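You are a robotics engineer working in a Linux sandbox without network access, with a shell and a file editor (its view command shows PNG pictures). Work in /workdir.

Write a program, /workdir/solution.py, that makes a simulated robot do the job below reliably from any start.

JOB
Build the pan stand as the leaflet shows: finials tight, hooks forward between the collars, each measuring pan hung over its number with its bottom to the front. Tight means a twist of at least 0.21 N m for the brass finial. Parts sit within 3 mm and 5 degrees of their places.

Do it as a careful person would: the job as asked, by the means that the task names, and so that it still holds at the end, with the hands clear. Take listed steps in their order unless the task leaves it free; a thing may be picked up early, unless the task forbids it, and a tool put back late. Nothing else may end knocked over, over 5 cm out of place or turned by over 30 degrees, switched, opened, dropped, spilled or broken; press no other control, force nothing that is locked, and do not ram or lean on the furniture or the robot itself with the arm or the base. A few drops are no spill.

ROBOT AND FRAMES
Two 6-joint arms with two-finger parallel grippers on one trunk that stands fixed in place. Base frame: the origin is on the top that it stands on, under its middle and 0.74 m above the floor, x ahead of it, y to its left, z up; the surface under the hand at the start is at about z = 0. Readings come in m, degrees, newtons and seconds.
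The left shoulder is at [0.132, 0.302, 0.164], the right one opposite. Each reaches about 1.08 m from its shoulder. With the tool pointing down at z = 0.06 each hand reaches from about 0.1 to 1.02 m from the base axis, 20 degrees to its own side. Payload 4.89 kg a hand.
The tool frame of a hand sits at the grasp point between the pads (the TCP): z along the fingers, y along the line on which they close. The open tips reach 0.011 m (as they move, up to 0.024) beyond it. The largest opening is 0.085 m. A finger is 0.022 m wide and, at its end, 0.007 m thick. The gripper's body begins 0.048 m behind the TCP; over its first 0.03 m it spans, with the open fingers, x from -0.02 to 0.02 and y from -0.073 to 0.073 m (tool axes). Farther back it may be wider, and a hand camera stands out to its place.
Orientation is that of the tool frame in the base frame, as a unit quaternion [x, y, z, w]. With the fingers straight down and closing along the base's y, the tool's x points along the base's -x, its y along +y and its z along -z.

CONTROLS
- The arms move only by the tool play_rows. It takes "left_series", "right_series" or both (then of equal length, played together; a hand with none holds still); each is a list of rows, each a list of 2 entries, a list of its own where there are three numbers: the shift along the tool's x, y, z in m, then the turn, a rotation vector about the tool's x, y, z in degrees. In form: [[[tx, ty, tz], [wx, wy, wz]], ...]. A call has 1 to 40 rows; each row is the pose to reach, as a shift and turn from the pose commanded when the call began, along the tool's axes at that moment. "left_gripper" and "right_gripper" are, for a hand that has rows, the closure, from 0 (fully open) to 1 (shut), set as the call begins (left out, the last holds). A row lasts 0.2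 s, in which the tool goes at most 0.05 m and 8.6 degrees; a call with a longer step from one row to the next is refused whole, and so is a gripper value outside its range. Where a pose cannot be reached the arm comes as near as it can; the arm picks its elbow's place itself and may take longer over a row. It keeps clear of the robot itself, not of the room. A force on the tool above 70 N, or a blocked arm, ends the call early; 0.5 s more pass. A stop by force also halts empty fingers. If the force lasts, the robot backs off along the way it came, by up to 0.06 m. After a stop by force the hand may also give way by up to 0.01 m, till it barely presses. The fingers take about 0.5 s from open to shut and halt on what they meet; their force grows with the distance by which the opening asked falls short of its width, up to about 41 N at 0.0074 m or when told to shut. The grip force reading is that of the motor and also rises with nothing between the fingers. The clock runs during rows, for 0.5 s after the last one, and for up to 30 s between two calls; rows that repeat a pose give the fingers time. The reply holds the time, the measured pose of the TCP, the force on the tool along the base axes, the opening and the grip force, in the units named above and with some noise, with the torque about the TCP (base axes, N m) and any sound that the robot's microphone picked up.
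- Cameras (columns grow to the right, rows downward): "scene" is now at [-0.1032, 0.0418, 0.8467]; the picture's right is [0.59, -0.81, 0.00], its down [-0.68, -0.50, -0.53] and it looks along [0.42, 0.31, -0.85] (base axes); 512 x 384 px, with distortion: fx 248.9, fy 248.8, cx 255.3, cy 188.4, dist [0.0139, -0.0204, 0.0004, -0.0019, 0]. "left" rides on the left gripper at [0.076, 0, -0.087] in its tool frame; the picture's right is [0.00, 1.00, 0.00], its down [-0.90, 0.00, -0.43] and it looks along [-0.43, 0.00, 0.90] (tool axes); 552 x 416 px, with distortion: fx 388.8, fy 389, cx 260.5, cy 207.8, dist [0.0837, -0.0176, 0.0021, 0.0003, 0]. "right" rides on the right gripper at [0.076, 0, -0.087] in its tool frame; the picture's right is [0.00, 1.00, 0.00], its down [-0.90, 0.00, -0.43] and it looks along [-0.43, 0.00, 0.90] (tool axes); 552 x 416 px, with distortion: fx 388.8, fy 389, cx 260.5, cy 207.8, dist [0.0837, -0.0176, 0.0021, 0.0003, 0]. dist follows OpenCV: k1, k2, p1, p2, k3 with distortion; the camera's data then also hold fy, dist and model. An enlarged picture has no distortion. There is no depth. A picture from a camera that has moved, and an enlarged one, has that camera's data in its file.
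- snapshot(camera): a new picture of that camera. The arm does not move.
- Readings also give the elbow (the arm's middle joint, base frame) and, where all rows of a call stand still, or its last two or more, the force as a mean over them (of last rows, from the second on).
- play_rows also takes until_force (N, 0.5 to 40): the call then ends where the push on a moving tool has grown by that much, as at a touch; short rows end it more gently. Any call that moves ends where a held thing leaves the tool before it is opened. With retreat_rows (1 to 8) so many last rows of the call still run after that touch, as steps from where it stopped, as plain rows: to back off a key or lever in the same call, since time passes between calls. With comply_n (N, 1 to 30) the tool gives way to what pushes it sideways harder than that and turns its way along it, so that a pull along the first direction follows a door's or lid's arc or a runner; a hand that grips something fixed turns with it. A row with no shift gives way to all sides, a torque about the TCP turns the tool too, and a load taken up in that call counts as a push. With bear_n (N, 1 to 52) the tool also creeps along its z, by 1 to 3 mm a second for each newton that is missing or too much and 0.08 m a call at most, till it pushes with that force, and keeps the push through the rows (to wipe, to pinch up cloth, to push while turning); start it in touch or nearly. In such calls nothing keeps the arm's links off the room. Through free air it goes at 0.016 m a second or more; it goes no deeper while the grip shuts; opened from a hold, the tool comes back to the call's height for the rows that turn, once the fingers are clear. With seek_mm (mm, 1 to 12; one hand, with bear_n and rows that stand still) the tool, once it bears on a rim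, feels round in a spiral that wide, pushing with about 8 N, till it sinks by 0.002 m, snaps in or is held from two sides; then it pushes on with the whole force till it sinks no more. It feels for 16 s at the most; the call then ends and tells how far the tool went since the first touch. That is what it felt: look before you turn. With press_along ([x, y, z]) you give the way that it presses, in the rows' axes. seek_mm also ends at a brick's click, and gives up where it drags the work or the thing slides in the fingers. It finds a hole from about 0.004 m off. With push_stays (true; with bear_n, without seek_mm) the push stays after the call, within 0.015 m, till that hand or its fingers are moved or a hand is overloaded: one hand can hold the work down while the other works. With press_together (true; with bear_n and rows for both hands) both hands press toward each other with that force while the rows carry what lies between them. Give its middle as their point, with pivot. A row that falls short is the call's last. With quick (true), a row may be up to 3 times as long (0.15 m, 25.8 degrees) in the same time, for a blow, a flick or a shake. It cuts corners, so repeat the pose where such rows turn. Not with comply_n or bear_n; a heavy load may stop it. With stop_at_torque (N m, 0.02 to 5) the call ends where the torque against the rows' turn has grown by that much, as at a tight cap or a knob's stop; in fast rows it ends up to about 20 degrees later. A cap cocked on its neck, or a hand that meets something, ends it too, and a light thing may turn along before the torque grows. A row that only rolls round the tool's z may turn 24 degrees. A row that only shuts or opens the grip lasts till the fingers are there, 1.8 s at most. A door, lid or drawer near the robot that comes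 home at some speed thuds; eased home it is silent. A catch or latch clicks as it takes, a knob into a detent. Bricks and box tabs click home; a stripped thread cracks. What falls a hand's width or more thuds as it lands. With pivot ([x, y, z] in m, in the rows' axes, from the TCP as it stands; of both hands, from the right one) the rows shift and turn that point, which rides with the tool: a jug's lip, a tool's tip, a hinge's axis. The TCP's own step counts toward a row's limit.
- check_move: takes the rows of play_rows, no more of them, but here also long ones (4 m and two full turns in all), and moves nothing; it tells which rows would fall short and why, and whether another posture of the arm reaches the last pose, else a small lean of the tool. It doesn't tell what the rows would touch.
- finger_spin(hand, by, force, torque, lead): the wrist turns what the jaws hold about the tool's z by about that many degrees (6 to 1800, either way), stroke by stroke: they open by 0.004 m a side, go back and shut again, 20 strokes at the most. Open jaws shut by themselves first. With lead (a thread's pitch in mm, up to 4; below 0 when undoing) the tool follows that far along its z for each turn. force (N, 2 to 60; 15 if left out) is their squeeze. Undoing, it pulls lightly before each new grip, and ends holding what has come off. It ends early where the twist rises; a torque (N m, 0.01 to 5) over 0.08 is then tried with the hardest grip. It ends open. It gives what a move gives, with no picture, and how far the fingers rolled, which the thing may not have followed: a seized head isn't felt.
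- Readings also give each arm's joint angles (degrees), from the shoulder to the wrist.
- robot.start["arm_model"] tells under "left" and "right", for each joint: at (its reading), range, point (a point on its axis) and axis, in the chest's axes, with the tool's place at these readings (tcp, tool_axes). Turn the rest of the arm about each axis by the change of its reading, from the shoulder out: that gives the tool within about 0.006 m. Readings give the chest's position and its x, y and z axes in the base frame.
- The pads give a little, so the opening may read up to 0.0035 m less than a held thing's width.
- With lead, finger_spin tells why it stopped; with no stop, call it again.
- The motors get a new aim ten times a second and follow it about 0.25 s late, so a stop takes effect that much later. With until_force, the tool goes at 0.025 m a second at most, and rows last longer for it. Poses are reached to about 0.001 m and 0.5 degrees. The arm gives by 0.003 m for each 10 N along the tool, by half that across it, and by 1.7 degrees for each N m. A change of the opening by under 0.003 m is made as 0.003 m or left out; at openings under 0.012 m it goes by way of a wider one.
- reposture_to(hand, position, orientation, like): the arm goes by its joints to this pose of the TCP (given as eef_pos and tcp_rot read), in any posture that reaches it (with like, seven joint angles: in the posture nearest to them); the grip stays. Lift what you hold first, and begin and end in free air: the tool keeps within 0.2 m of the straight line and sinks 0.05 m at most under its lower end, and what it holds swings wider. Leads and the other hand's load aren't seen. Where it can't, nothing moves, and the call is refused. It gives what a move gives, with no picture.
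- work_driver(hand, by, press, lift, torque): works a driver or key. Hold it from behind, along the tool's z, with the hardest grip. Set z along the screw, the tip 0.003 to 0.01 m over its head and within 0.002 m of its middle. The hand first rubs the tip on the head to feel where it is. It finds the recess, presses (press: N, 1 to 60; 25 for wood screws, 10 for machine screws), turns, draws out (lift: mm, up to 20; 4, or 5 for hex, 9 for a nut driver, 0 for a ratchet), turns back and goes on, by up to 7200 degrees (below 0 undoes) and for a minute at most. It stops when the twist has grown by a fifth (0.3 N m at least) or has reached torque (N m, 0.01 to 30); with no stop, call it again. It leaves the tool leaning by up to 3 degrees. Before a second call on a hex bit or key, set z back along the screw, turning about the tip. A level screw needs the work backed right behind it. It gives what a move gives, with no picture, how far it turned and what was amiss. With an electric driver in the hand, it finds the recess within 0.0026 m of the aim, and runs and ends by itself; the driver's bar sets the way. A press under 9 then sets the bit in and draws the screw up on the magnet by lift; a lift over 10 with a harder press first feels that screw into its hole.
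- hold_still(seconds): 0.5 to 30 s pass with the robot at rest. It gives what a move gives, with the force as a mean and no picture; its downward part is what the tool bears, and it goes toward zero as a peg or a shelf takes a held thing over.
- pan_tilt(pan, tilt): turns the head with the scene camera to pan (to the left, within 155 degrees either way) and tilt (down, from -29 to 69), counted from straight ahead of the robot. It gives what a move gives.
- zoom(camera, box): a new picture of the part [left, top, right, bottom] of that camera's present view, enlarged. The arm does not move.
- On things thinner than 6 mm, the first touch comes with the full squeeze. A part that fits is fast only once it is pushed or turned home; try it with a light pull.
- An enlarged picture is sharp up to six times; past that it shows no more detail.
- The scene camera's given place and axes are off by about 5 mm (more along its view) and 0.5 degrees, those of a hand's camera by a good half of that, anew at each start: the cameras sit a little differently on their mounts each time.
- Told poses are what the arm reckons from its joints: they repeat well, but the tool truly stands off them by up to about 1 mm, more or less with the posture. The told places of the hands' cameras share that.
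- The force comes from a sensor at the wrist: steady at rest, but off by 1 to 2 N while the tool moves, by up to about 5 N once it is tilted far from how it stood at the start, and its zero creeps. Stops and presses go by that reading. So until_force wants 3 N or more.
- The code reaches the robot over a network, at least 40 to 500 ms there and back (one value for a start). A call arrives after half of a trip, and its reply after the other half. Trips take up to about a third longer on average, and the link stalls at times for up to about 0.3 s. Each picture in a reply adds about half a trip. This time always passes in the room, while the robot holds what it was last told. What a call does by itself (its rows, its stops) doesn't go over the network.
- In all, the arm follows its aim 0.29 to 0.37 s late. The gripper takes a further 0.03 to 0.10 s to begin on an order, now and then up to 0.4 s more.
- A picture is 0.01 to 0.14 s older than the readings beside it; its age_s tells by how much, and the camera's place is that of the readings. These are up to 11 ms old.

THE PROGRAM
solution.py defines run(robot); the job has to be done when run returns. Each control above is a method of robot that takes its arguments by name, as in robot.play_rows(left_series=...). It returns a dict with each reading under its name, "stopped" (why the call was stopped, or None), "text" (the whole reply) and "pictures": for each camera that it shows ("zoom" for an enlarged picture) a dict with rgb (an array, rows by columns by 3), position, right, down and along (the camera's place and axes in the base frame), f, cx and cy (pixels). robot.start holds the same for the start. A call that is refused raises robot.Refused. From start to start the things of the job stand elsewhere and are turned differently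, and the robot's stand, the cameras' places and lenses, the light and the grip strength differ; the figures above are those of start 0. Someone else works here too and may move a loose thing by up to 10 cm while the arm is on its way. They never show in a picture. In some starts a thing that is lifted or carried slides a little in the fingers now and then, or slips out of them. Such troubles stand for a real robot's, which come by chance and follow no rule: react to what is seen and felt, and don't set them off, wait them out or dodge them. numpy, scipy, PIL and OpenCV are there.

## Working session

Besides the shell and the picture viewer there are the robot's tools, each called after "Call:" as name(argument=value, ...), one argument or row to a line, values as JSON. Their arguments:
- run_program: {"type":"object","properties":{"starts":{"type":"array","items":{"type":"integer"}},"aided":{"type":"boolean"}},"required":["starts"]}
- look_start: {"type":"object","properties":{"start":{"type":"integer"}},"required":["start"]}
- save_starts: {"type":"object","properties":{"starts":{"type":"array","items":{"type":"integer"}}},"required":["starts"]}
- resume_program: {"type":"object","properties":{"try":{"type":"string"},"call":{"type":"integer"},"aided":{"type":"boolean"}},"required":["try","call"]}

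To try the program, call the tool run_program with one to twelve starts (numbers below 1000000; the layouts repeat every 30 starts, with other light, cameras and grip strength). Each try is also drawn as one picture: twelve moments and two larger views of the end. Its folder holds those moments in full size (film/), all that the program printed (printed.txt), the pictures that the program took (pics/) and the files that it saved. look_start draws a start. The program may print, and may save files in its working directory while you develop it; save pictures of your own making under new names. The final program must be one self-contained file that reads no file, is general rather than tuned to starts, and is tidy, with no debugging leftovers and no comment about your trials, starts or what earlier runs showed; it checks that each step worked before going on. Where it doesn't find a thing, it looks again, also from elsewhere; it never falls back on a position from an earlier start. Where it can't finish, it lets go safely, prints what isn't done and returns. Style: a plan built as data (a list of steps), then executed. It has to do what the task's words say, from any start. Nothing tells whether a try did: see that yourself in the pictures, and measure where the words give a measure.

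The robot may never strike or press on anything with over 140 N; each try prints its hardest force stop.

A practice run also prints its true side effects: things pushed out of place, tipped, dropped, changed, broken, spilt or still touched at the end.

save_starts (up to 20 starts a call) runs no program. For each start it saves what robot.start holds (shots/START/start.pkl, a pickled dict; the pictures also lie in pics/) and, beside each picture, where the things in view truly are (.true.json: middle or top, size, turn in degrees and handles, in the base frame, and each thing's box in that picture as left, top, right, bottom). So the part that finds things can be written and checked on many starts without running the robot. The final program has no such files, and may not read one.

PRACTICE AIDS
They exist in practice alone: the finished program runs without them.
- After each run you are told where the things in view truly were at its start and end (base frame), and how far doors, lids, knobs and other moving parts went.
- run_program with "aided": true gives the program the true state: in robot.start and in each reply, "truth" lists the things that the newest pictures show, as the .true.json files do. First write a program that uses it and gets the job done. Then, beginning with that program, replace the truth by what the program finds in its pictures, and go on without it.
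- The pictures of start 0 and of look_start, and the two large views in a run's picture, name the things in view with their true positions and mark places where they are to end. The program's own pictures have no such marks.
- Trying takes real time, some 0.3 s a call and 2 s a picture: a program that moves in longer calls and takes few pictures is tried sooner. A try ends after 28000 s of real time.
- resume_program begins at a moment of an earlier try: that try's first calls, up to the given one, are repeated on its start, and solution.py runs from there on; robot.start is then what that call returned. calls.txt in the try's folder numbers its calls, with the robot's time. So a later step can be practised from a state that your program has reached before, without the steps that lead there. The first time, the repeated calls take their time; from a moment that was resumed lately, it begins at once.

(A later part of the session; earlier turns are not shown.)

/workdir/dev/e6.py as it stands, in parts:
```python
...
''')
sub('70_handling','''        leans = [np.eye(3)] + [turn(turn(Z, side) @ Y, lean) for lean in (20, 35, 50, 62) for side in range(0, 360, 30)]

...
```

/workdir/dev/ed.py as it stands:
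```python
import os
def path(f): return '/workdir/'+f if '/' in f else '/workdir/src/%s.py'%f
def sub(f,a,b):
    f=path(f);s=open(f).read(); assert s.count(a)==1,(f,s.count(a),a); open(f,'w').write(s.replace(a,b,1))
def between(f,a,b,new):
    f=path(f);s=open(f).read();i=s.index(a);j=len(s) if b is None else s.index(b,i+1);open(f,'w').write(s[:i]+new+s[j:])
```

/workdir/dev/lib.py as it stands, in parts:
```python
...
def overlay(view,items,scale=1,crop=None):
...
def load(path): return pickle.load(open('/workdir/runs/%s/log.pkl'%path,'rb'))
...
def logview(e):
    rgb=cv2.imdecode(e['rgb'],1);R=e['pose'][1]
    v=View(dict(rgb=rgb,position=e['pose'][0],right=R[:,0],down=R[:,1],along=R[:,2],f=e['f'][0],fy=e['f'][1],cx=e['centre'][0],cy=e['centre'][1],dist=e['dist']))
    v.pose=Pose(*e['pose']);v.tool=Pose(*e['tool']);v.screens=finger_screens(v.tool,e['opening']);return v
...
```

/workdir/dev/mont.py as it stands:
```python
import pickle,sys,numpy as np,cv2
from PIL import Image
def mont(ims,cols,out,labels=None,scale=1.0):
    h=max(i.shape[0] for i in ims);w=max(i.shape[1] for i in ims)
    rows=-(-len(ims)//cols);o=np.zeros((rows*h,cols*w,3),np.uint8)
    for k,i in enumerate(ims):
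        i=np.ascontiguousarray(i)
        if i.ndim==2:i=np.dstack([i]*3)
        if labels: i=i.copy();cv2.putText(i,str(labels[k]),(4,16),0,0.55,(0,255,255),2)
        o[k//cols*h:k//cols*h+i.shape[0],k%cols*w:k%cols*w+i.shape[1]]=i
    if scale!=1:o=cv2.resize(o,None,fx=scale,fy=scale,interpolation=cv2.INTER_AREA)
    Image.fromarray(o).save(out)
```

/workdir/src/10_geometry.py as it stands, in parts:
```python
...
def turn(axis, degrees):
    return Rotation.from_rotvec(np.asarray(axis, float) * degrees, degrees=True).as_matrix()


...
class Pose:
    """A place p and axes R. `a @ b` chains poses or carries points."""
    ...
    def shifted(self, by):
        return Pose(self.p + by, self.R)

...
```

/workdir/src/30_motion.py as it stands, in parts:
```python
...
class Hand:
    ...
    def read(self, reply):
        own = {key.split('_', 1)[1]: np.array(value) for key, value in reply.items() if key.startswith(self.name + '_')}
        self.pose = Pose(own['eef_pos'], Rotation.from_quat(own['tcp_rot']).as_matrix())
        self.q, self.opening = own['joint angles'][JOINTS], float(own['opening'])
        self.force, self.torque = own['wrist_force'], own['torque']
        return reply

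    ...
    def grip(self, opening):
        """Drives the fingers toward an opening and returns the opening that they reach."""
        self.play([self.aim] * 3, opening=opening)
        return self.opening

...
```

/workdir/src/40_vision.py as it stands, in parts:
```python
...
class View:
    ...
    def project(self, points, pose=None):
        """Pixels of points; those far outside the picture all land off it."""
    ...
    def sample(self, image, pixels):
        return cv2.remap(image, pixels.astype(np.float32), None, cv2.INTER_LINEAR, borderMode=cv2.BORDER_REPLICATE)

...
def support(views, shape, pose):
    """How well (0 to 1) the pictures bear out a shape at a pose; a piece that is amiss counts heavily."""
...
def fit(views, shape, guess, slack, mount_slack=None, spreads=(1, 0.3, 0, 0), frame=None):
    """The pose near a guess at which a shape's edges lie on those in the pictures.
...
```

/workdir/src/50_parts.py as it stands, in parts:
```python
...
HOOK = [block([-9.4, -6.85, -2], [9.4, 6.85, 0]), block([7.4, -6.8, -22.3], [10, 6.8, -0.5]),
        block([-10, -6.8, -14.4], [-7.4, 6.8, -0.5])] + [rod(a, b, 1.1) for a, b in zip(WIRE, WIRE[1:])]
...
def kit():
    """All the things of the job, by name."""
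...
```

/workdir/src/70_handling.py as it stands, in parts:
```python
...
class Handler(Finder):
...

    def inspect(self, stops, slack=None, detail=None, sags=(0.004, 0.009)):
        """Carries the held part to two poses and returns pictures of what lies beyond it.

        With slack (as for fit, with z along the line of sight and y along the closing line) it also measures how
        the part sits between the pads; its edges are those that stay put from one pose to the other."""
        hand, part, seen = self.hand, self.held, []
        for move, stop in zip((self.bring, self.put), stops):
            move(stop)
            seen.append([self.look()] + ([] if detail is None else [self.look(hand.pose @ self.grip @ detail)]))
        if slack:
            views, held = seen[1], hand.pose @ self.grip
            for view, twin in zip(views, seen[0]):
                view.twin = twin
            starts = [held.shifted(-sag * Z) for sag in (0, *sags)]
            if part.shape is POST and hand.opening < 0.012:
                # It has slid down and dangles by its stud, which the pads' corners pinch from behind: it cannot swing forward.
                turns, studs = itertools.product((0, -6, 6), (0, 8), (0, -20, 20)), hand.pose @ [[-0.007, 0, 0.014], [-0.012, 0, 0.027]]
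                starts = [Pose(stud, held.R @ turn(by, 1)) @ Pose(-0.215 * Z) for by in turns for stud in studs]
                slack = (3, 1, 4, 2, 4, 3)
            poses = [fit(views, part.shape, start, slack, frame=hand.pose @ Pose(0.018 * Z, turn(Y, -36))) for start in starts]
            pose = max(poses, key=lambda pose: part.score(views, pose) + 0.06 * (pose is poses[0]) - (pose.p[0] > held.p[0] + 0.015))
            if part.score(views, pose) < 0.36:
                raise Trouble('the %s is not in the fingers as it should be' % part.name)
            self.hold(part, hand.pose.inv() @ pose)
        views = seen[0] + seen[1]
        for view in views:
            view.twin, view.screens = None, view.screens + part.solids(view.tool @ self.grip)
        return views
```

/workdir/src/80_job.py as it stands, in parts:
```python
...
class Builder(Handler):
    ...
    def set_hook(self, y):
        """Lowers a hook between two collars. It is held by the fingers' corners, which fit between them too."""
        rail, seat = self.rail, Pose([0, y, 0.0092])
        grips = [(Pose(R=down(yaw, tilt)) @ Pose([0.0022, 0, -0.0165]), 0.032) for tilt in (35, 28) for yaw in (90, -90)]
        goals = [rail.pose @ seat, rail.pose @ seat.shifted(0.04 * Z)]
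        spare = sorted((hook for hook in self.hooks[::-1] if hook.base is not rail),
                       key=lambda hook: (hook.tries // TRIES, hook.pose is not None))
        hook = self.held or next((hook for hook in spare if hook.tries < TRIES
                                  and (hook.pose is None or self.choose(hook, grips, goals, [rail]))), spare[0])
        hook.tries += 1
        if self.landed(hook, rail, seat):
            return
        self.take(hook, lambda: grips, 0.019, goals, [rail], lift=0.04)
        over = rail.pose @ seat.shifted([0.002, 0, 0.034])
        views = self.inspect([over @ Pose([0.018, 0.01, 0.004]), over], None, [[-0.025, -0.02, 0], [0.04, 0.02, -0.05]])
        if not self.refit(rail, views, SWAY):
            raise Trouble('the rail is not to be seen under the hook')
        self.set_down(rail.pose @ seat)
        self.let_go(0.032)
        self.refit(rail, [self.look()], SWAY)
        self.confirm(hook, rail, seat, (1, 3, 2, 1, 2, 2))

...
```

View /workdir/pics/a.png

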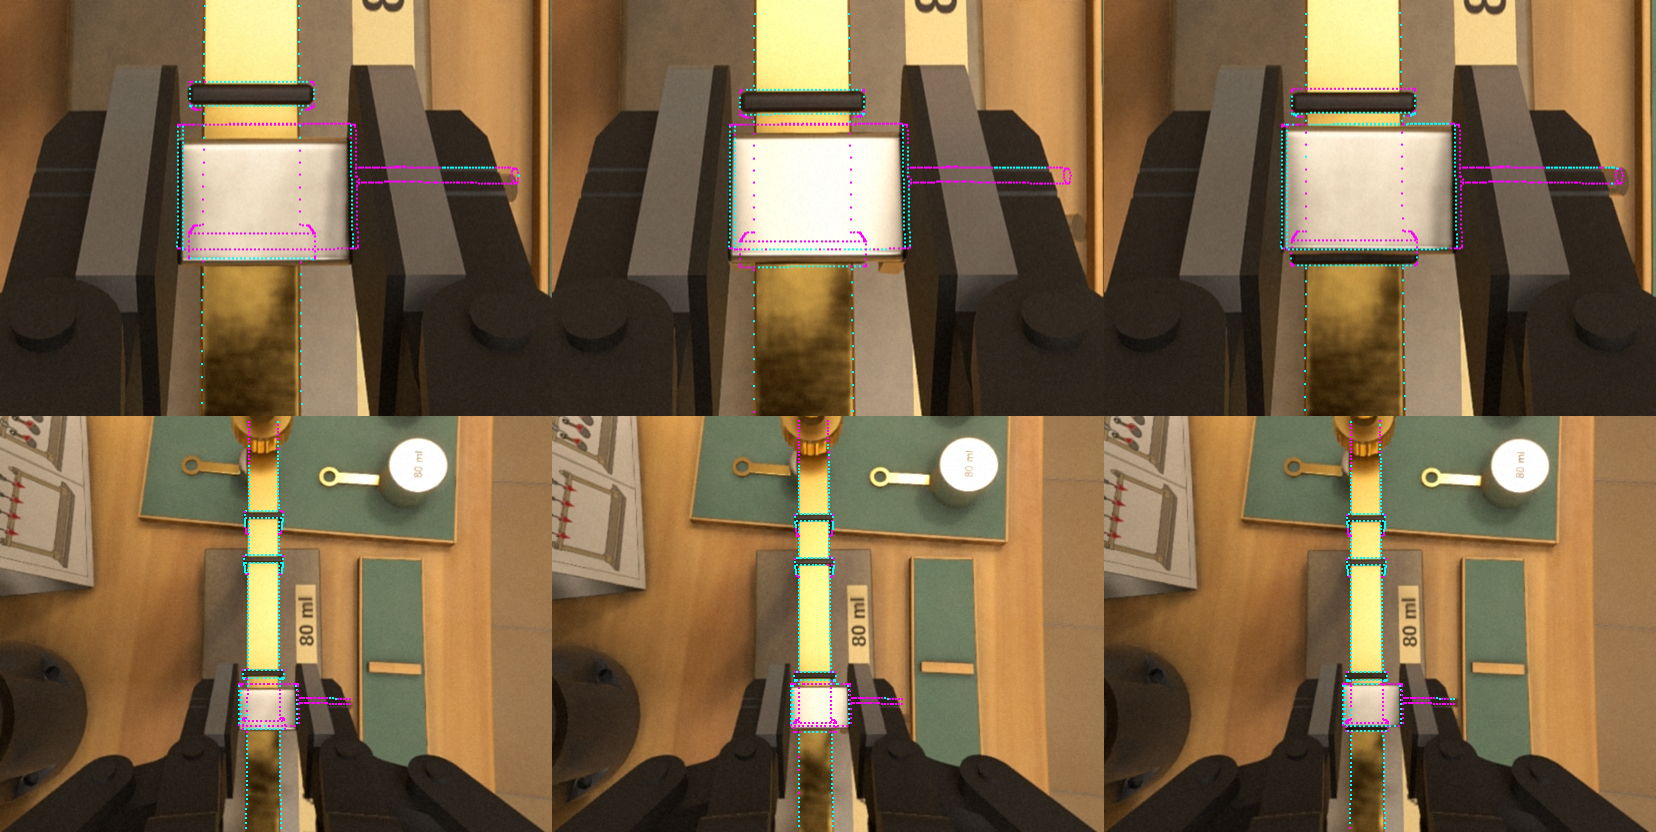

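```bash
cd /workdir/dev; cat > hookgrip.py <<'E'
from lib import *
K=kit();rows=[];ims=[]
for d in sorted(glob.glob('/workdir/runs/04[579]_*')):
    run=os.path.basename(d);L=load(run);notes=open(d+'/notes.txt').read().split('\n')
    for i,l in enumerate(notes):
        if not l.startswith('   inspect') or '[] [' not in l: continue
        n=int(l.split()[1]);e=L[n]
        if not (e['held'] or '').startswith('hook') or n<3 or not all(L[k]['held']==e['held'] for k in range(n-3,n)): continue
        shorts=[]
        for m in notes[i+1:]:
            if m.startswith(('==','hook')): break
            if m.startswith('   short'): shorts.append(round(float(m.split()[1])*1000))
        V=[logview(L[k]) for k in range(n-3,n+1)];views=V[2:]
        for v,t in zip(views,V): v.twin=t
        tool=views[0].tool;held=tool@Pose(*e['grip']);frame=tool@Pose(0.018*Z,turn(Y,-36))
        pose=fit(views,HOOK,held,(2.5,0.3,1.5,0,0,0),frame=frame)
        dlt=frame.R.T@(pose.p-held.p)*1000
        rows.append((run,n,*dlt,support(views,HOOK,held),support(views,HOOK,pose),support(views,HOOK[:1],pose),shorts))
A=np.array([r[2:8] for r in rows]);print(len(rows),'mean',A.mean(0),'sd',A.std(0),'min',A.min(0),'max',A.max(0))
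for r in rows:
    if len(r[8])!=1 or abs(r[2]-np.median(A[:,0]))>0.7 or abs(r[4]-np.median(A[:,2]))>2 or r[7]<0.4: print(r[0],r[1],np.round(r[2:8],2),r[8])
pickle.dump(rows,open('/tmp/hookgrip.pkl','wb'))
E
time python3 hookgrip.py
```

```text
142 mean [-0.734  0.069  1.868  0.326  0.61   0.763] sd [0.8   0.252 1.682 0.171 0.246 0.096] min [-2.23  -0.957 -1.484  0.03   0.252  0.563] max [1.763 0.762 5.271 0.731 0.941 0.91 ]
045_start185 156 [0.46 0.44 3.86 0.23 0.39 0.81] [0]
045_start185 164 [-0.41  0.15 -0.23  0.46  0.41  0.65] [0]
045_start185 172 [-2.01  0.05  3.41  0.06  0.9   0.86] [14, 12, 0]
045_start185 180 [-1.07 -0.    0.13  0.55  0.72  0.72] [1]
045_start186 151 [-1.76 -0.23  3.5   0.07  0.28  0.85] [0]
045_start186 167 [-1.68 -0.    3.36  0.17  0.88  0.88] [1]
045_start187 114 [ 0.3   0.37 -0.85  0.26  0.38  0.69] [1]
045_start188 115 [ 0.13  0.49 -1.42  0.25  0.38  0.66] [1]
045_start188 123 [ 0.15  0.46 -0.75  0.21  0.32  0.67] [0]
045_start188 131 [-1.41 -0.82  4.62  0.16  0.77  0.69] [1]
045_start188 139 [-0.04  0.48 -0.81  0.25  0.32  0.65] [1]
045_start189 134 [ 1.76 -0.3  -0.4   0.06  0.37  0.62] [5]
045_start189 150 [-1.64 -0.06  2.97  0.16  0.91  0.87] [1]
045_start189 158 [-1.18 -0.07 -0.05  0.45  0.76  0.65] [4]
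045_start190 115 [0.62 0.1  3.12 0.2  0.32 0.8 ] [0]
045_start190 123 [0.21 0.48 4.13 0.25 0.31 0.83] [1]
045_start190 131 [-2.23 -0.    2.9   0.03  0.88  0.88] [0]
045_start192 116 [0.94 0.03 3.07 0.16 0.26 0.78] [1]
045_start192 124 [0.98 0.19 0.44 0.12 0.3  0.59] [5]
045_start192 132 [-1.77 -0.03  3.42  0.1   0.88  0.85] [1]
045_start192 140 [-1.5  -0.07 -0.04  0.26  0.74  0.64] [3]
045_start194 163 [-1.58 -0.    3.31  0.17  0.86  0.86] [0]
045_start197 103 [ 0.15  0.53 -0.63  0.26  0.38  0.7 ] [1]
045_start203 116 [-1.55  0.21 -0.15  0.14  0.31  0.59] [3]
045_start203 140 [-1.06 -0.   -0.01  0.41  0.66  0.66] [3]
045_start208 104 [0.22 0.4  2.12 0.31 0.35 0.64] [-4]
045_start208 112 [ 0.16  0.11 -1.48  0.29  0.35  0.64] [0]
045_start208 120 [-1.59 -0.    0.02  0.33  0.63  0.63] [6]
047_start195 103 [-0.24  0.14 -0.05  0.26  0.25  0.6 ] [1]
047_start195 111 [ 0.79 -0.31  0.76  0.17  0.32  0.68] [0]
047_start196 109 [-0.92  0.64  0.17  0.35  0.44  0.76] [0]
047_start196 125 [0.33 0.   2.14 0.54 0.82 0.82] [0]
047_start198 116 [-1.81  0.55 -1.    0.08  0.36  0.66] [1]
047_start198 124 [-1.    0.02  0.28  0.27  0.35  0.65] [1]
047_start199 102 [ 0.08  0.16 -0.07  0.28  0.3   0.6 ] [5]
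047_start199 130 [-0.16 -0.    2.95  0.7   0.85  0.85] [1]
047_start200 154 [-1.78  0.12  2.86  0.12  0.94  0.91] [2]
047_start201 115 [-0.63 -0.03  0.21  0.32  0.32  0.65] [1]
047_start201 123 [-1.02  0.3  -1.07  0.22  0.34  0.64] [0]
047_start201 139 [-1.12 -0.    0.26  0.43  0.7   0.7 ] [1]
047_start202 140 [0.22 0.33 3.08 0.2  0.29 0.78] [1]
047_start202 148 [ 0.34 -0.02  0.49  0.22  0.27  0.67] [1]
047_start204 119 [-1.05 -0.    0.01  0.45  0.62  0.62] [5]
047_start204 127 [-1.75  0.    2.3   0.1   0.81  0.81] [0]
047_start215 123 [-0.85  0.27 -0.43  0.3   0.33  0.6 ] [2]
047_start221 109 [ 0.21  0.47 -0.95  0.25  0.37  0.7 ] [1]
047_start221 117 [-0.65  0.19 -0.1   0.39  0.31  0.63] [1]
047_start221 125 [ 0.17 -0.17  0.16  0.38  0.43  0.74] [0]
047_start222 116 [-1.4   0.15  0.15  0.21  0.34  0.66] [1]
047_start222 124 [ 0.08 -0.3  -0.09  0.33  0.37  0.7 ] [0]
047_start224 120 [-0.64  0.38 -0.85  0.38  0.37  0.69] [1]
049_start205 102 [-0.51  0.23 -0.14  0.33  0.33  0.64] [0]
049_start205 110 [-0.23  0.2  -0.13  0.36  0.35  0.63] [1]
049_start205 118 [-2.21 -0.    3.04  0.04  0.77  0.77] [15, 14, 21, 13, 20]
049_start205 122 [-1.55 -0.    2.31  0.15  0.82  0.82] [11, 11, 10, 11, 10]
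049_start206 102 [ 0.17 -0.11  0.48  0.27  0.32  0.66] [1]
049_start206 110 [-1.72  0.08  3.38  0.12  0.86  0.86] [0]
049_start207 107 [ 0.86  0.25 -0.06  0.22  0.35  0.64] [1]
049_start209 128 [-0.8   0.31 -0.14  0.25  0.31  0.65] [1]
049_start209 136 [-0.21  0.34 -0.04  0.32  0.31  0.66] [1]
049_start209 144 [-0.83  0.    0.03  0.51  0.61  0.61] [4]
049_start209 152 [ 0.81  0.24 -0.1   0.11  0.32  0.64] [1]
049_start210 102 [-1.54  0.36 -0.29  0.11  0.34  0.65] [1]
049_start210 110 [-0.8   0.4  -0.25  0.26  0.34  0.67] [1]
049_start211 116 [ 1.29  0.2  -0.73  0.21  0.53  0.7 ] [1]
049_start211 132 [-1.33 -0.96  5.27  0.46  0.66  0.74] [1]
049_start212 125 [0.85 0.22 3.23 0.19 0.37 0.87] [0]
049_start213 116 [-0.25  0.76 -0.16  0.29  0.39  0.69] [1]
049_start213 124 [-1.74  0.73  0.32  0.1   0.39  0.71] [0]
049_start213 132 [-1.98 -0.37  3.33  0.09  0.82  0.71] [0]
049_start213 140 [-1.57 -0.22  4.21  0.21  0.91  0.87] [0]
049_start214 115 [-1.95  0.32 -0.34  0.05  0.32  0.62] [1]
049_start214 123 [1.21 0.05 0.4  0.14 0.27 0.68] [2]
049_start216 128 [ 1.2  -0.11  0.62  0.12  0.33  0.56] [5]
049_start217 122 [-0.24  0.24 -0.14  0.39  0.34  0.64] [1]
049_start217 130 [-2.07 -0.    2.49  0.03  0.85  0.85] [0]
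real	0m19.458s
user	0m16.059s
sys	0m1.103s
```

```bash
cd /workdir/dev; cat > hookgrip.py <<'E'
from lib import *
K=kit();rows=[];ims=[]
for d in sorted(glob.glob('/workdir/runs/04[579]_*')):
    run=os.path.basename(d);L=load(run);notes=open(d+'/notes.txt').read().split('\n')
    for i,l in enumerate(notes):
        if not l.startswith('   inspect') or '[] [' not in l: continue
        n=int(l.split()[1]);e=L[n]
        if not (e['held'] or '').startswith('hook') or n<3 or not all(L[k]['held']==e['held'] for k in range(n-3,n)): continue
        shorts=[]
        for m in notes[i+1:]:
            if m.startswith(('==','hook')): break
            if m.startswith('   short'): shorts.append(round(float(m.split()[1])*1000))
        V=[logview(L[k]) for k in range(n-3,n+1)];views=V[2:]
        for v,t in zip(views,V): v.twin=t
        tool=views[0].tool;held=tool@Pose(*e['grip']);frame=tool@Pose(0.018*Z,turn(Y,-36))
        pose=fit(views,HOOK,held,(2.5,0,0,0,0,0),frame=frame);x=(frame.R.T@(pose.p-held.p)*1000)[0]
        # by the grey levels of the top face
        v=views[1];ys=np.arange(-12,12.01,0.05)/1000;g=np.stack(np.meshgrid(ys,np.linspace(-5,5,21)/1000,indexing='ij'),-1)
        pts=held@np.dstack([g[...,1],g[...,0],0*g[...,0]]);px=v.project(pts);t=V[1]
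        sl=np.minimum(*[np.abs(np.gradient(w.sample(cv2.GaussianBlur(w.rgb.astype(np.float32),(0,0),1),px).mean(1),axis=0)).sum(1) for w in (v,t)])
        sl=cv2.GaussianBlur(sl[:,None],(1,0),sigmaX=0,sigmaY=5)[:,0];k=260;c=np.sqrt(sl[:-k]*sl[k:]);y=(ys[c.argmax()]+0.0065)*1000*np.sign(held.R[:,1]@frame.R[:,0])
        rows.append((run,n,x,y,support(views,HOOK,pose),shorts))
        if abs(x-y)>0.5 or len(shorts)!=1 or shorts[0]>2: ims.append(cv2.putText(overlay(v,[(HOOK[:1],pose)])[90:300,140:400].copy(),'%.1f %.1f %s'%(x,y,shorts[:2]),(2,16),0,0.5,(0,255,0),2))
A=np.array([r[2:5] for r in rows]);print(len(rows),'mean',A.mean(0),'sd',A.std(0),'min',A.min(0),'max',A.max(0),'diff',(A[:,0]-A[:,1]).mean(),(A[:,0]-A[:,1]).std())
print([(round(r[2],1),r[5]) for r in rows if len(r[5])!=1 or r[5][0]>2]);print(len(ims))
ims=(ims+[0*ims[0]]*24)[:24];cv2.imwrite('/workdir/pics/a.png',np.vstack([np.hstack(ims[k:k+6]) for k in range(0,24,6)])[...,::-1])
E
time python3 hookgrip.py
```

```text
142 mean [-0.769 -0.272  0.557] sd [0.821 0.805 0.219] min [-2.302 -1.8    0.212] max [1.794 2.4   0.903] diff -0.49684779281490893 0.16618430858887903
[(np.float64(-2.1), [14, 12, 0]), (np.float64(1.8), [5]), (np.float64(-1.2), [4]), (np.float64(0.9), [5]), (np.float64(-1.5), [3]), (np.float64(-1.5), [3]), (np.float64(-1.1), [3]), (np.float64(-1.6), [6]), (np.float64(0.1), [5]), (np.float64(-1.0), [5]), (np.float64(-2.3), [15, 14, 21, 13, 20]), (np.float64(-1.6), [11, 11, 10, 11, 10]), (np.float64(-0.1), [4]), (np.float64(-1.2), [5]), (np.float64(1.2), [5])]
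91
real	0m15.933s
user	0m15.549s
sys	0m0.462s
```

View /workdir/pics/a.png

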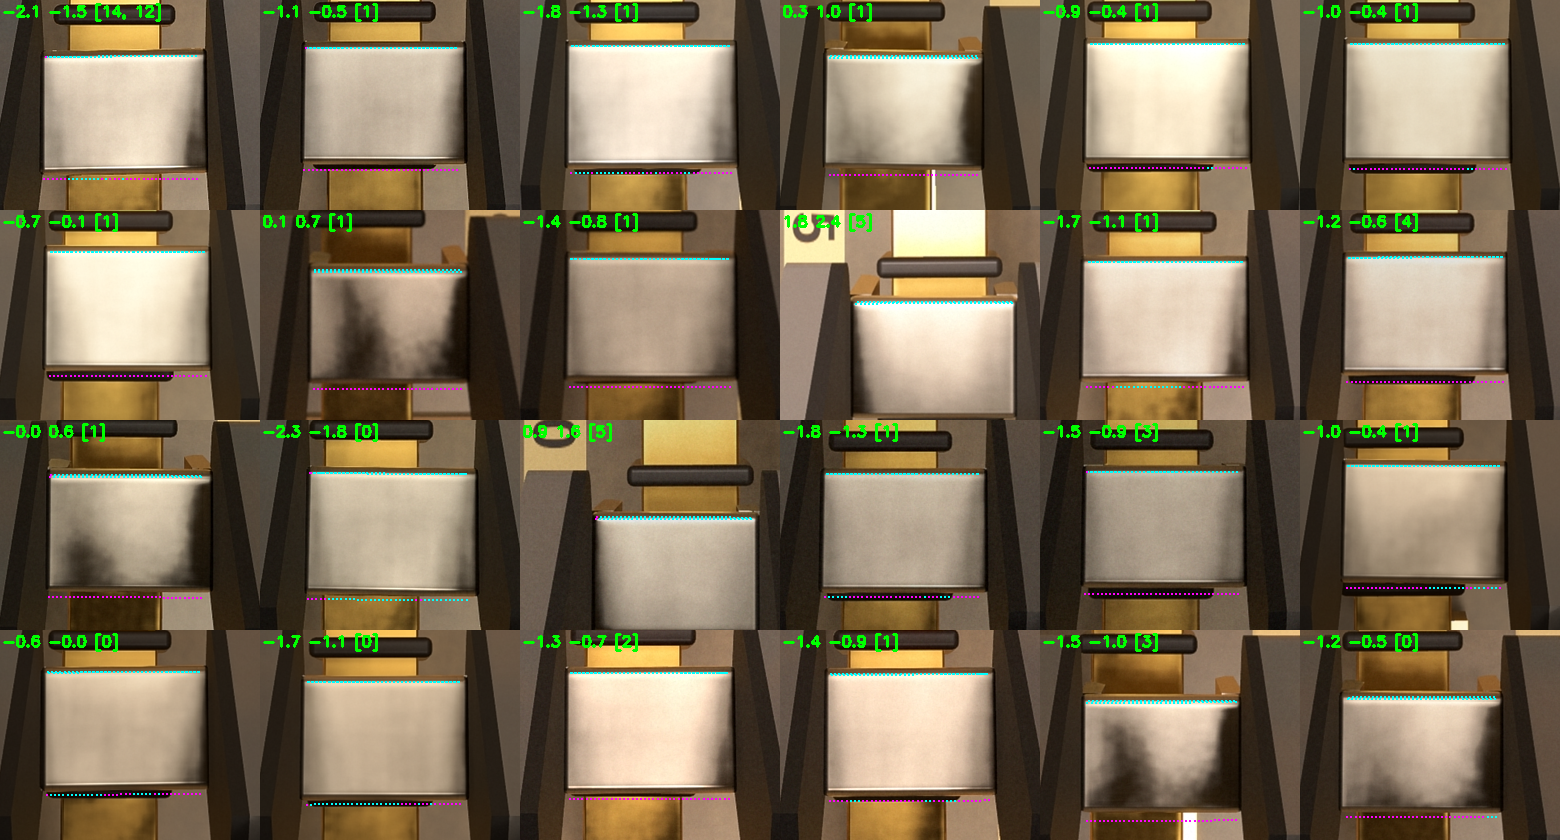

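```bash
cd /workdir/dev; cat > /tmp/e.py <<'E'
from ed import *
sub('70_handling',"def inspect(self, stops, slack=None, detail=None, sags=(0.004, 0.009)):","def inspect(self, stops, slack, detail=None, sags=(0.004, 0.009), enough=0.36):")
s=open('/workdir/src/70_handling.py').read()
a=s.index("        if slack:\n            views, held = seen[1]");b=s.index("        views = seen[0] + seen[1]")
body=s[a:b].split('\n',1)[1]
body=''.join(l[4:] if l.startswith('    ') else l for l in body.splitlines(True))
s=s[:a]+body.replace('< 0.36','< enough')+s[b:]
s=s.replace('''        With slack (as for fit, with z along the line of sight and y along the closing line) it also measures how
        the part sits between the pads; its edges are those that stay put from one pose to the other."""''','''        It also measures how the part sits between the pads, within some slack (as for fit, with z along the line of
        sight and y along the closing line). The part's edges are those that stay put from one pose to the other."""''')
open('/workdir/src/70_handling.py','w').write(s)
sub('80_job',"""        views = self.inspect([over @ Pose([0.018, 0.01, 0.004]), over], None, [[-0.025, -0.02, 0], [0.04, 0.02, -0.05]])
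""","""        views = self.inspect([over @ Pose([0.018, 0.01, 0.004]), over], (2.5, 0, 0, 0, 0, 0),
                             [[-0.025, -0.02, 0], [0.04, 0.02, -0.05]], (), 0.12)
        # The saddle's far edge is rounded and looks a little nearer to its middle than it is.
        self.grip = self.grip.shifted([0.0004, 0, 0.0003])
""")
E
PYTHONPATH=. python3 /tmp/e.py; sed -n '/def inspect/,$p' ../src/70_handling.py; python3 -c "
from lib import *
print(turn(Y,-36)@X)"; cd ..; cat runs/04[579]_*/notes.txt | grep -v -E '^(   |==|The pan)' | sed -E 's/[0-9]+//g' | sort | uniq -c | sort -rn | head -30
```

```text
    def inspect(self, stops, slack, detail=None, sags=(0.004, 0.009), enough=0.36):
        """Carries the held part to two poses and returns pictures of what lies beyond it.

        It also measures how the part sits between the pads, within some slack (as for fit, with z along the line of
        sight and y along the closing line). The part's edges are those that stay put from one pose to the other."""
        hand, part, seen = self.hand, self.held, []
        for move, stop in zip((self.bring, self.put), stops):
            move(stop)
            seen.append([self.look()] + ([] if detail is None else [self.look(hand.pose @ self.grip @ detail)]))
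        views, held = seen[1], hand.pose @ self.grip
        for view, twin in zip(views, seen[0]):
            view.twin = twin
        starts = [held.shifted(-sag * Z) for sag in (0, *sags)]
        if part.shape is POST and hand.opening < 0.012:
            # It has slid down and dangles by its stud, which the pads' corners pinch from behind: it cannot swing forward.
            turns, studs = itertools.product((0, -6, 6), (0, 8), (0, -20, 20)), hand.pose @ [[-0.007, 0, 0.014], [-0.012, 0, 0.027]]
            starts = [Pose(stud, held.R @ turn(by, 1)) @ Pose(-0.215 * Z) for by in turns for stud in studs]
            slack = (3, 1, 4, 2, 4, 3)
        poses = [fit(views, part.shape, start, slack, frame=hand.pose @ Pose(0.018 * Z, turn(Y, -36))) for start in starts]
        pose = max(poses, key=lambda pose: part.score(views, pose) + 0.06 * (pose is poses[0]) - (pose.p[0] > held.p[0] + 0.015))
        if part.score(views, pose) < enough:
            raise Trouble('the %s is not in the fingers as it should be' % part.name)
        self.hold(part, hand.pose.inv() @ pose)
        views = seen[0] + seen[1]
        for view in views:
            view.twin, view.screens = None, view.screens + part.solids(view.tool @ self.grip)
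        return views
[0.809 0.    0.588]
     11 hook : what was held has slipped out of the fingers
     11 finial : what was held has slipped out of the fingers
      6 calibrating the camera: the pictures of the foot do not agree
      4  ml pan: what was held has slipped out of the fingers
      4  ml pan: the  ml pan is not where it was
      3 finial : the finial  is not where it was
      3  ml pan: the  ml pan is not in the fingers as it should be
      2 hook : the hook  does not go over the bar
      2 hook : the fingers did not get round the hook 
      2 finial : the post  is not in its socket
      2  ml pan: the  ml pan is not to be found
      1 hook : there is no room to take the hook 
      1 Not done: calibrating the camera, choosing a site, clearing the site, foot, looking round, post , foot, looking round, post , looking round, rail, looking round, finial , finial , looking round, hook , hook , hook , hook , finding the pans, looking round,  ml pan,  ml pan,  ml pan,  ml pan
      1 Not done:  ml pan
      1  ml pan: the ring of the  ml pan does not go over the wire
```

```bash
cd /workdir; for d in runs/0{36,37,38,39,40,41,42,43,44,45,46,47,48,49}_*; do [ -f $d/notes.txt ] || continue; n=$(grep -c "SLIP" $d/notes.txt); t=$(grep -v -E '^(   |==|The pan|Not done)' $d/notes.txt | grep -v slipped | sed -E 's/^[^:]*: //' | sort | uniq -c | sed -E 's/ +/ /g' | cut -c1-50| tr '\n' ';'); l=$(tail -1 $d/notes.txt | cut -c1-24); [ "$l" != "The pan stand is built." -o -n "$t" ] && echo "$(basename $d) slips=$n [$l] $t" | cut -c1-230; done; cat runs/0{36,37,38,39,40,41,42,43,44,45,46,47,48,49}_*/notes.txt | grep SLIP | awk '{print $2}' | sed -E 's/[0-9]+/pan/' | sort | uniq -c
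```

```text
036_start120 slips=10 [DROP {'name': '80 ml pan]  1 '25 ml pan', 'at': array([0.4679, 0.3396, 0.148; 1 '40 ml pan', 'at': array([0.4689, 0.3859, 0.154; 1 '60 ml pan', 'at': array([0.4727, 0.4579, 0.152; 1 '80 ml pan', 'at': array(
036_start123 slips=10 [DROP {'name': '80 ml pan]  1 '25 ml pan', 'at': array([0.4548, 0.7331, 0.128; 1 '40 ml pan', 'at': array([0.5058, 0.6831, 0.100; 1 '60 ml pan', 'at': array([0.451 , 0.5652, 0.152; 1 '80 ml pan', 'at': array(
036_start125 slips=1 []  1 ; 1 File "solution.py", line 1466, in execute; 1 File "solution.py", line 1493, in run; 1 File "solution.py", line 1534, in attempt; 1 File "solution.py", line 1601, in run; 1 File "solution.py", line 16
036_start128 slips=10 [DROP {'name': '80 ml pan]  1 '25 ml pan', 'at': array([0.4608, 0.3098, 0.155; 1 '40 ml pan', 'at': array([0.4658, 0.3816, 0.153; 1 '60 ml pan', 'at': array([0.4284, 0.7825, 0.145; 1 '80 ml pan', 'at': array(
036_start131 slips=10 [DROP {'name': '80 ml pan]  1 '25 ml pan', 'at': array([0.4122, 0.4715, 0.156; 1 '40 ml pan', 'at': array([0.4323, 0.6106, 0.117; 1 '60 ml pan', 'at': array([0.3956, 0.6284, 0.144; 1 '80 ml pan', 'at': array(
036_start137 slips=10 [DROP {'name': '80 ml pan]  1 '25 ml pan', 'at': array([0.4797, 0.495 , 0.128; 1 '40 ml pan', 'at': array([0.4691, 0.4967, 0.142; 1 '60 ml pan', 'at': array([0.4588, 0.5477, 0.152; 1 '80 ml pan', 'at': array(
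037_start138 slips=1 [   SLIP hook 2 hand [415]  1 the post 1 is not in the fingers as it should b;
037_start139 slips=0 [   refit 80 ml pan [134]] 
037_start140 slips=0 [Not done: hook 1, hook 2]  6 no room to take the hook 4;
037_start141 slips=0 [   refit 80 ml pan [149]]  1 the holes of the rail are not to be made out;
037_start142 slips=0 [   refit 80 ml pan [142]] 
037_start143 slips=0 [Not done: rail, finial 1]  6 the fingers did not get round the rail;
037_start144 slips=0 [Not done: post 2, rail, ]  4 the fingers did not get round the post 2; 2 the post 2 is not in the fingers as it should b;
037_start145 slips=1 [   SLIP finial 2 hand [4] 
037_start146 slips=0 [   refit 80 ml pan [143]]  1 the holes of the rail are not to be made out;
037_start147 slips=0 [   refit 80 ml pan [135]] 
037_start148 slips=0 [   refit 80 ml pan [156]]  1 the fingers did not get round the rail;
037_start149 slips=1 [   SLIP hook 1 hand [413] 
038_start150 slips=5 [Not done: 40 ml pan, 80 ]  3 the 40 ml pan is not to be found; 5 the 80 ml pan is not to be found; 2 the fingers did not get round the 40 ml pan; 1 the fingers did not get round the hook 1; 1 the hook 1 does 
038_start152 slips=1 [Not done: hook 4, 80 ml ]  5 the fingers did not get round the hook 1; 1 the finial 2 is not tight; 6 there is no hook for it;
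038_start155 slips=7 [Not done: 40 ml pan]  2 the 40 ml pan is not to be found; 2 the fingers did not get round the 40 ml pan; 1 the rail is not on its board; 1 there is no room to take the 40 ml pan;
039_start150 slips=4 [The pan stand is built.]  1 the holes of the rail are not to be made out;
039_start152 slips=1 [The pan stand is built.]  2 the holes of the rail are not to be made out;
039_start153 slips=2 [The pan stand is built.]  1 the finial 2 is not to be found;
039_start155 slips=2 [   TIME CAP]  1 the rail does not go onto the studs; 1 the rail is not on its board; 7 there is no room to take the hook 2;
039_start156 slips=1 [The pan stand is built.]  1 the holes of the rail are not to be made out; 1 the post 2 is not where it was; 1 the ring of the 80 ml pan does not go over the ;
039_start157 slips=5 [   TIME CAP]  1 the holes of the rail are not to be made out; 5 there is no room to take the hook 1;
039_start158 slips=2 [   TIME CAP]  1 the hook 1 is not where it was; 1 the hook 2 is not where it was; 1 the hook 3 is not where it was; 1 there is no room to take the hook 1; 7 there is no room to take the hook 2;
039_start159 slips=3 [The pan stand is built.]  1 the holes of the rail are not to be made out;
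039_start161 slips=3 [Not done: hook 4, 80 ml ]  6 there is no hook for it; 7 there is no room to take the hook 4;
040_start163 slips=0 []  1 ; 1 File "solution.py", line 1255, in reach; 1 File "solution.py", line 1280, in take; 1 File "solution.py", line 1378, in carries; 1 File "solution.py", line 1393, in plan_move; 1 File "solution.py", li
040_start164 slips=0 [The pan stand is built.]  1 the ring of the 25 ml pan does not go over the ;
040_start167 slips=0 [The pan stand is built.]  1 the 80 ml pan is not where it was;
040_start169 slips=1 [Not done: 80 ml pan]  1 the 60 ml pan is not where it was; 6 the 80 ml pan is not where it was;
040_start170 slips=0 [The pan stand is built.]  1 the ring of the 60 ml pan does not go over the ;
040_start173 slips=2 [   TIME CAP]  1 the ring of the 25 ml pan does not go over the ; 4 the ring of the 40 ml pan does not go over the ;
041_start176 slips=3 [Not done: hook 1, hook 2]  1 the arm fell short of [151. 338.2 80.4] mm [137; 1 the arm fell short of [151.2 338.7 80.4] mm [13; 1 the arm fell short of [151.4 338.3 80.4] mm [13; 1 the arm fell short of [151
041_start178 slips=3 [The pan stand is built.]  1 the 80 ml pan is not where it was;
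041_start182 slips=1 [Not done: hook 4, 80 ml ]  5 the hook 1 is not to be found; 6 there is no hook for it;
041_start183 slips=1 [The pan stand is built.]  1 the post 2 is not in its socket;
041_start184 slips=1 [Not done: finial 1]  5 there is no room to take the finial 1;
042_start184 slips=1 [   refit finial 2 [66] 0] 
043_start182 slips=0 [   refit hook 1 [31] 0.4] 
044_start1 slips=0 [   refit post 2 [81, 82]] 
044_start107 slips=0 [   refit post 2 [97, 98]]  1 the rail is not where it was;
044_start113 slips=0 [   refit post 2 [68, 69]] 
044_start118 slips=0 [   refit post 2 [67, 68]] 
044_start17 slips=0 [   refit post 2 [67, 68]] 
044_start2 slips=0 [   refit post 2 [67, 68]] 
044_start23 slips=0 [   refit post 2 [126, 12]  1 the fingers did not get round the rail; 1 the post 2 does not go into its place; 1 the post 2 has not stayed in its place;
044_start28 slips=0 [   refit post 2 [69, 70]] 
044_start5 slips=1 [   refit post 2 [112, 11] 
044_start95 slips=0 [   refit post 2 [81, 82]] 
045_start187 slips=0 [The pan stand is built.]  1 the finial 1 is not where it was;
045_start189 slips=1 [The pan stand is built.]  1 the 60 ml pan is not in the fingers as it shoul; 1 the 80 ml pan is not in the fingers as it shoul; 1 the finial 1 is not where it was;
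045_start191 slips=0 [Not done: calibrating th]  6 the pictures of the foot do not agree;
045_start192 slips=3 [Not done: 80 ml pan]  2 the 80 ml pan is not to be found; 1 the 80 ml pan is not where it was;
045_start194 slips=1 [The pan stand is built.]  2 the post 2 is not in its socket;
045_start203 slips=0 [The pan stand is built.]  1 the 80 ml pan is not in the fingers as it shoul;
045_start208 slips=0 [The pan stand is built.]  1 the ring of the 60 ml pan does not go over the ;
047_start195 slips=0 [The pan stand is built.]  1 the 80 ml pan is not where it was;
047_start199 slips=2 [The pan stand is built.]  2 the fingers did not get round the hook 2; 1 there is no room to take the hook 2;
047_start204 slips=0 [The pan stand is built.]  1 the 25 ml pan is not where it was;
047_start222 slips=0 [The pan stand is built.]  1 the 25 ml pan is not where it was;
048_start1000 slips=2 [The pan stand is built.]  2 the post 2 is not in the fingers as it should b;
048_start1003 slips=1 [The pan stand is built.]  1 the 80 ml pan is not where it was;
048_start1006 slips=1 [The pan stand is built.]  1 the finial 1 is not tight;
048_start1009 slips=4 [The pan stand is built.]  1 the post 2 is not where it was;
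048_start1011 slips=2 [Not done: hook 3, hook 4]  46 need at least one array to concatenate; 31 no free way to [0.6 0.15 0.55]; 1 the hook 3 is not to be seen on the rail; 1 the hook 4 is not to be seen on the rail;
048_start1017 slips=1 [Not done: post 2, rail, ]  7 the post 2 does not go into its place;
048_start1022 slips=5 [   TIME CAP]  8 the arm fell short of [0.247 0.519 0.093]; 7 there is no room to take the hook 2; 18 there is no room to take the hook 4;
048_start1025 slips=1 [The pan stand is built.]  1 row 1 steps farther than a row can; nothing mov; 1 the post 1 is not in the fingers as it should b; 1 the post 1 is not where it was;
048_start1027 slips=4 [The pan stand is built.]  1 the finial 2 is not where it was;
048_start1028 slips=3 [   TIME CAP]  1 the fingers did not get round the hook 1; 2 the fingers did not get round the hook 3; 2 the hook 3 is not to be found; 3 the hook 3 is not where it was; 2 there is no room to take the hook 1;
049_start205 slips=0 [The pan stand is built.]  2 the hook 2 does not go over the bar;
049_start212 slips=0 [The pan stand is built.]  1 the finial 1 is not where it was;
     52 finial
     67 hook
     47 pan
      9 post
      4 railcat: 'runs/046_*/notes.txt': No such file or directory
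```

```bash
cd /workdir; ls; ls runs | tail -5; wc -l src/*; cat dev/mk.py
```

```text
dev
pics
runs
shots
solution.py
src
start0
049_start213
049_start214
049_start216
049_start217
049_start218
   107 src/10_geometry.py
   124 src/15_shapes.py
   109 src/20_kinematics.py
   170 src/30_motion.py
   234 src/40_vision.py
   141 src/50_parts.py
   205 src/60_bench.py
   144 src/65_finding.py
   457 src/70_handling.py
   457 src/80_job.py
  2148 total
import sys,glob,pickle,base64,zlib,ast,os
# usage: mk.py [from=RUN:INDEX] [until=N] [extra.py] [final]
o=dict(a.split('=') for a in sys.argv[1:] if '=' in a)
s=''.join(open(f).read() for f in sorted(glob.glob('/workdir/src/[0-9]*.py')))
if 'final' in sys.argv: s=''.join(l for l in s.splitlines(True) if not l.lstrip().startswith("print('   "))
else:
    s+=''.join(open(a).read() for a in sys.argv[1:] if a.endswith('.py'))
    s+=open('/workdir/dev/debug.py').read()
if 'from' in o:
    run,k=o['from'].split(':');run=sorted(glob.glob('/workdir/runs/%s*'%run))[-1]
    st=pickle.load(open(run+'/states.pkl','rb'))[int(k)]
    s+='import base64,zlib\nRESUME=pickle.loads(zlib.decompress(base64.b64decode(%r)))\n'%base64.b64encode(zlib.compress(pickle.dumps(st)))
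    print('resume',os.path.basename(run),'call',st['call'],st['name'])
if 'until' in o: s+='UNTIL=%s\n'%o['until']
ast.parse(s);open('/workdir/solution.py','w').write(s)
```

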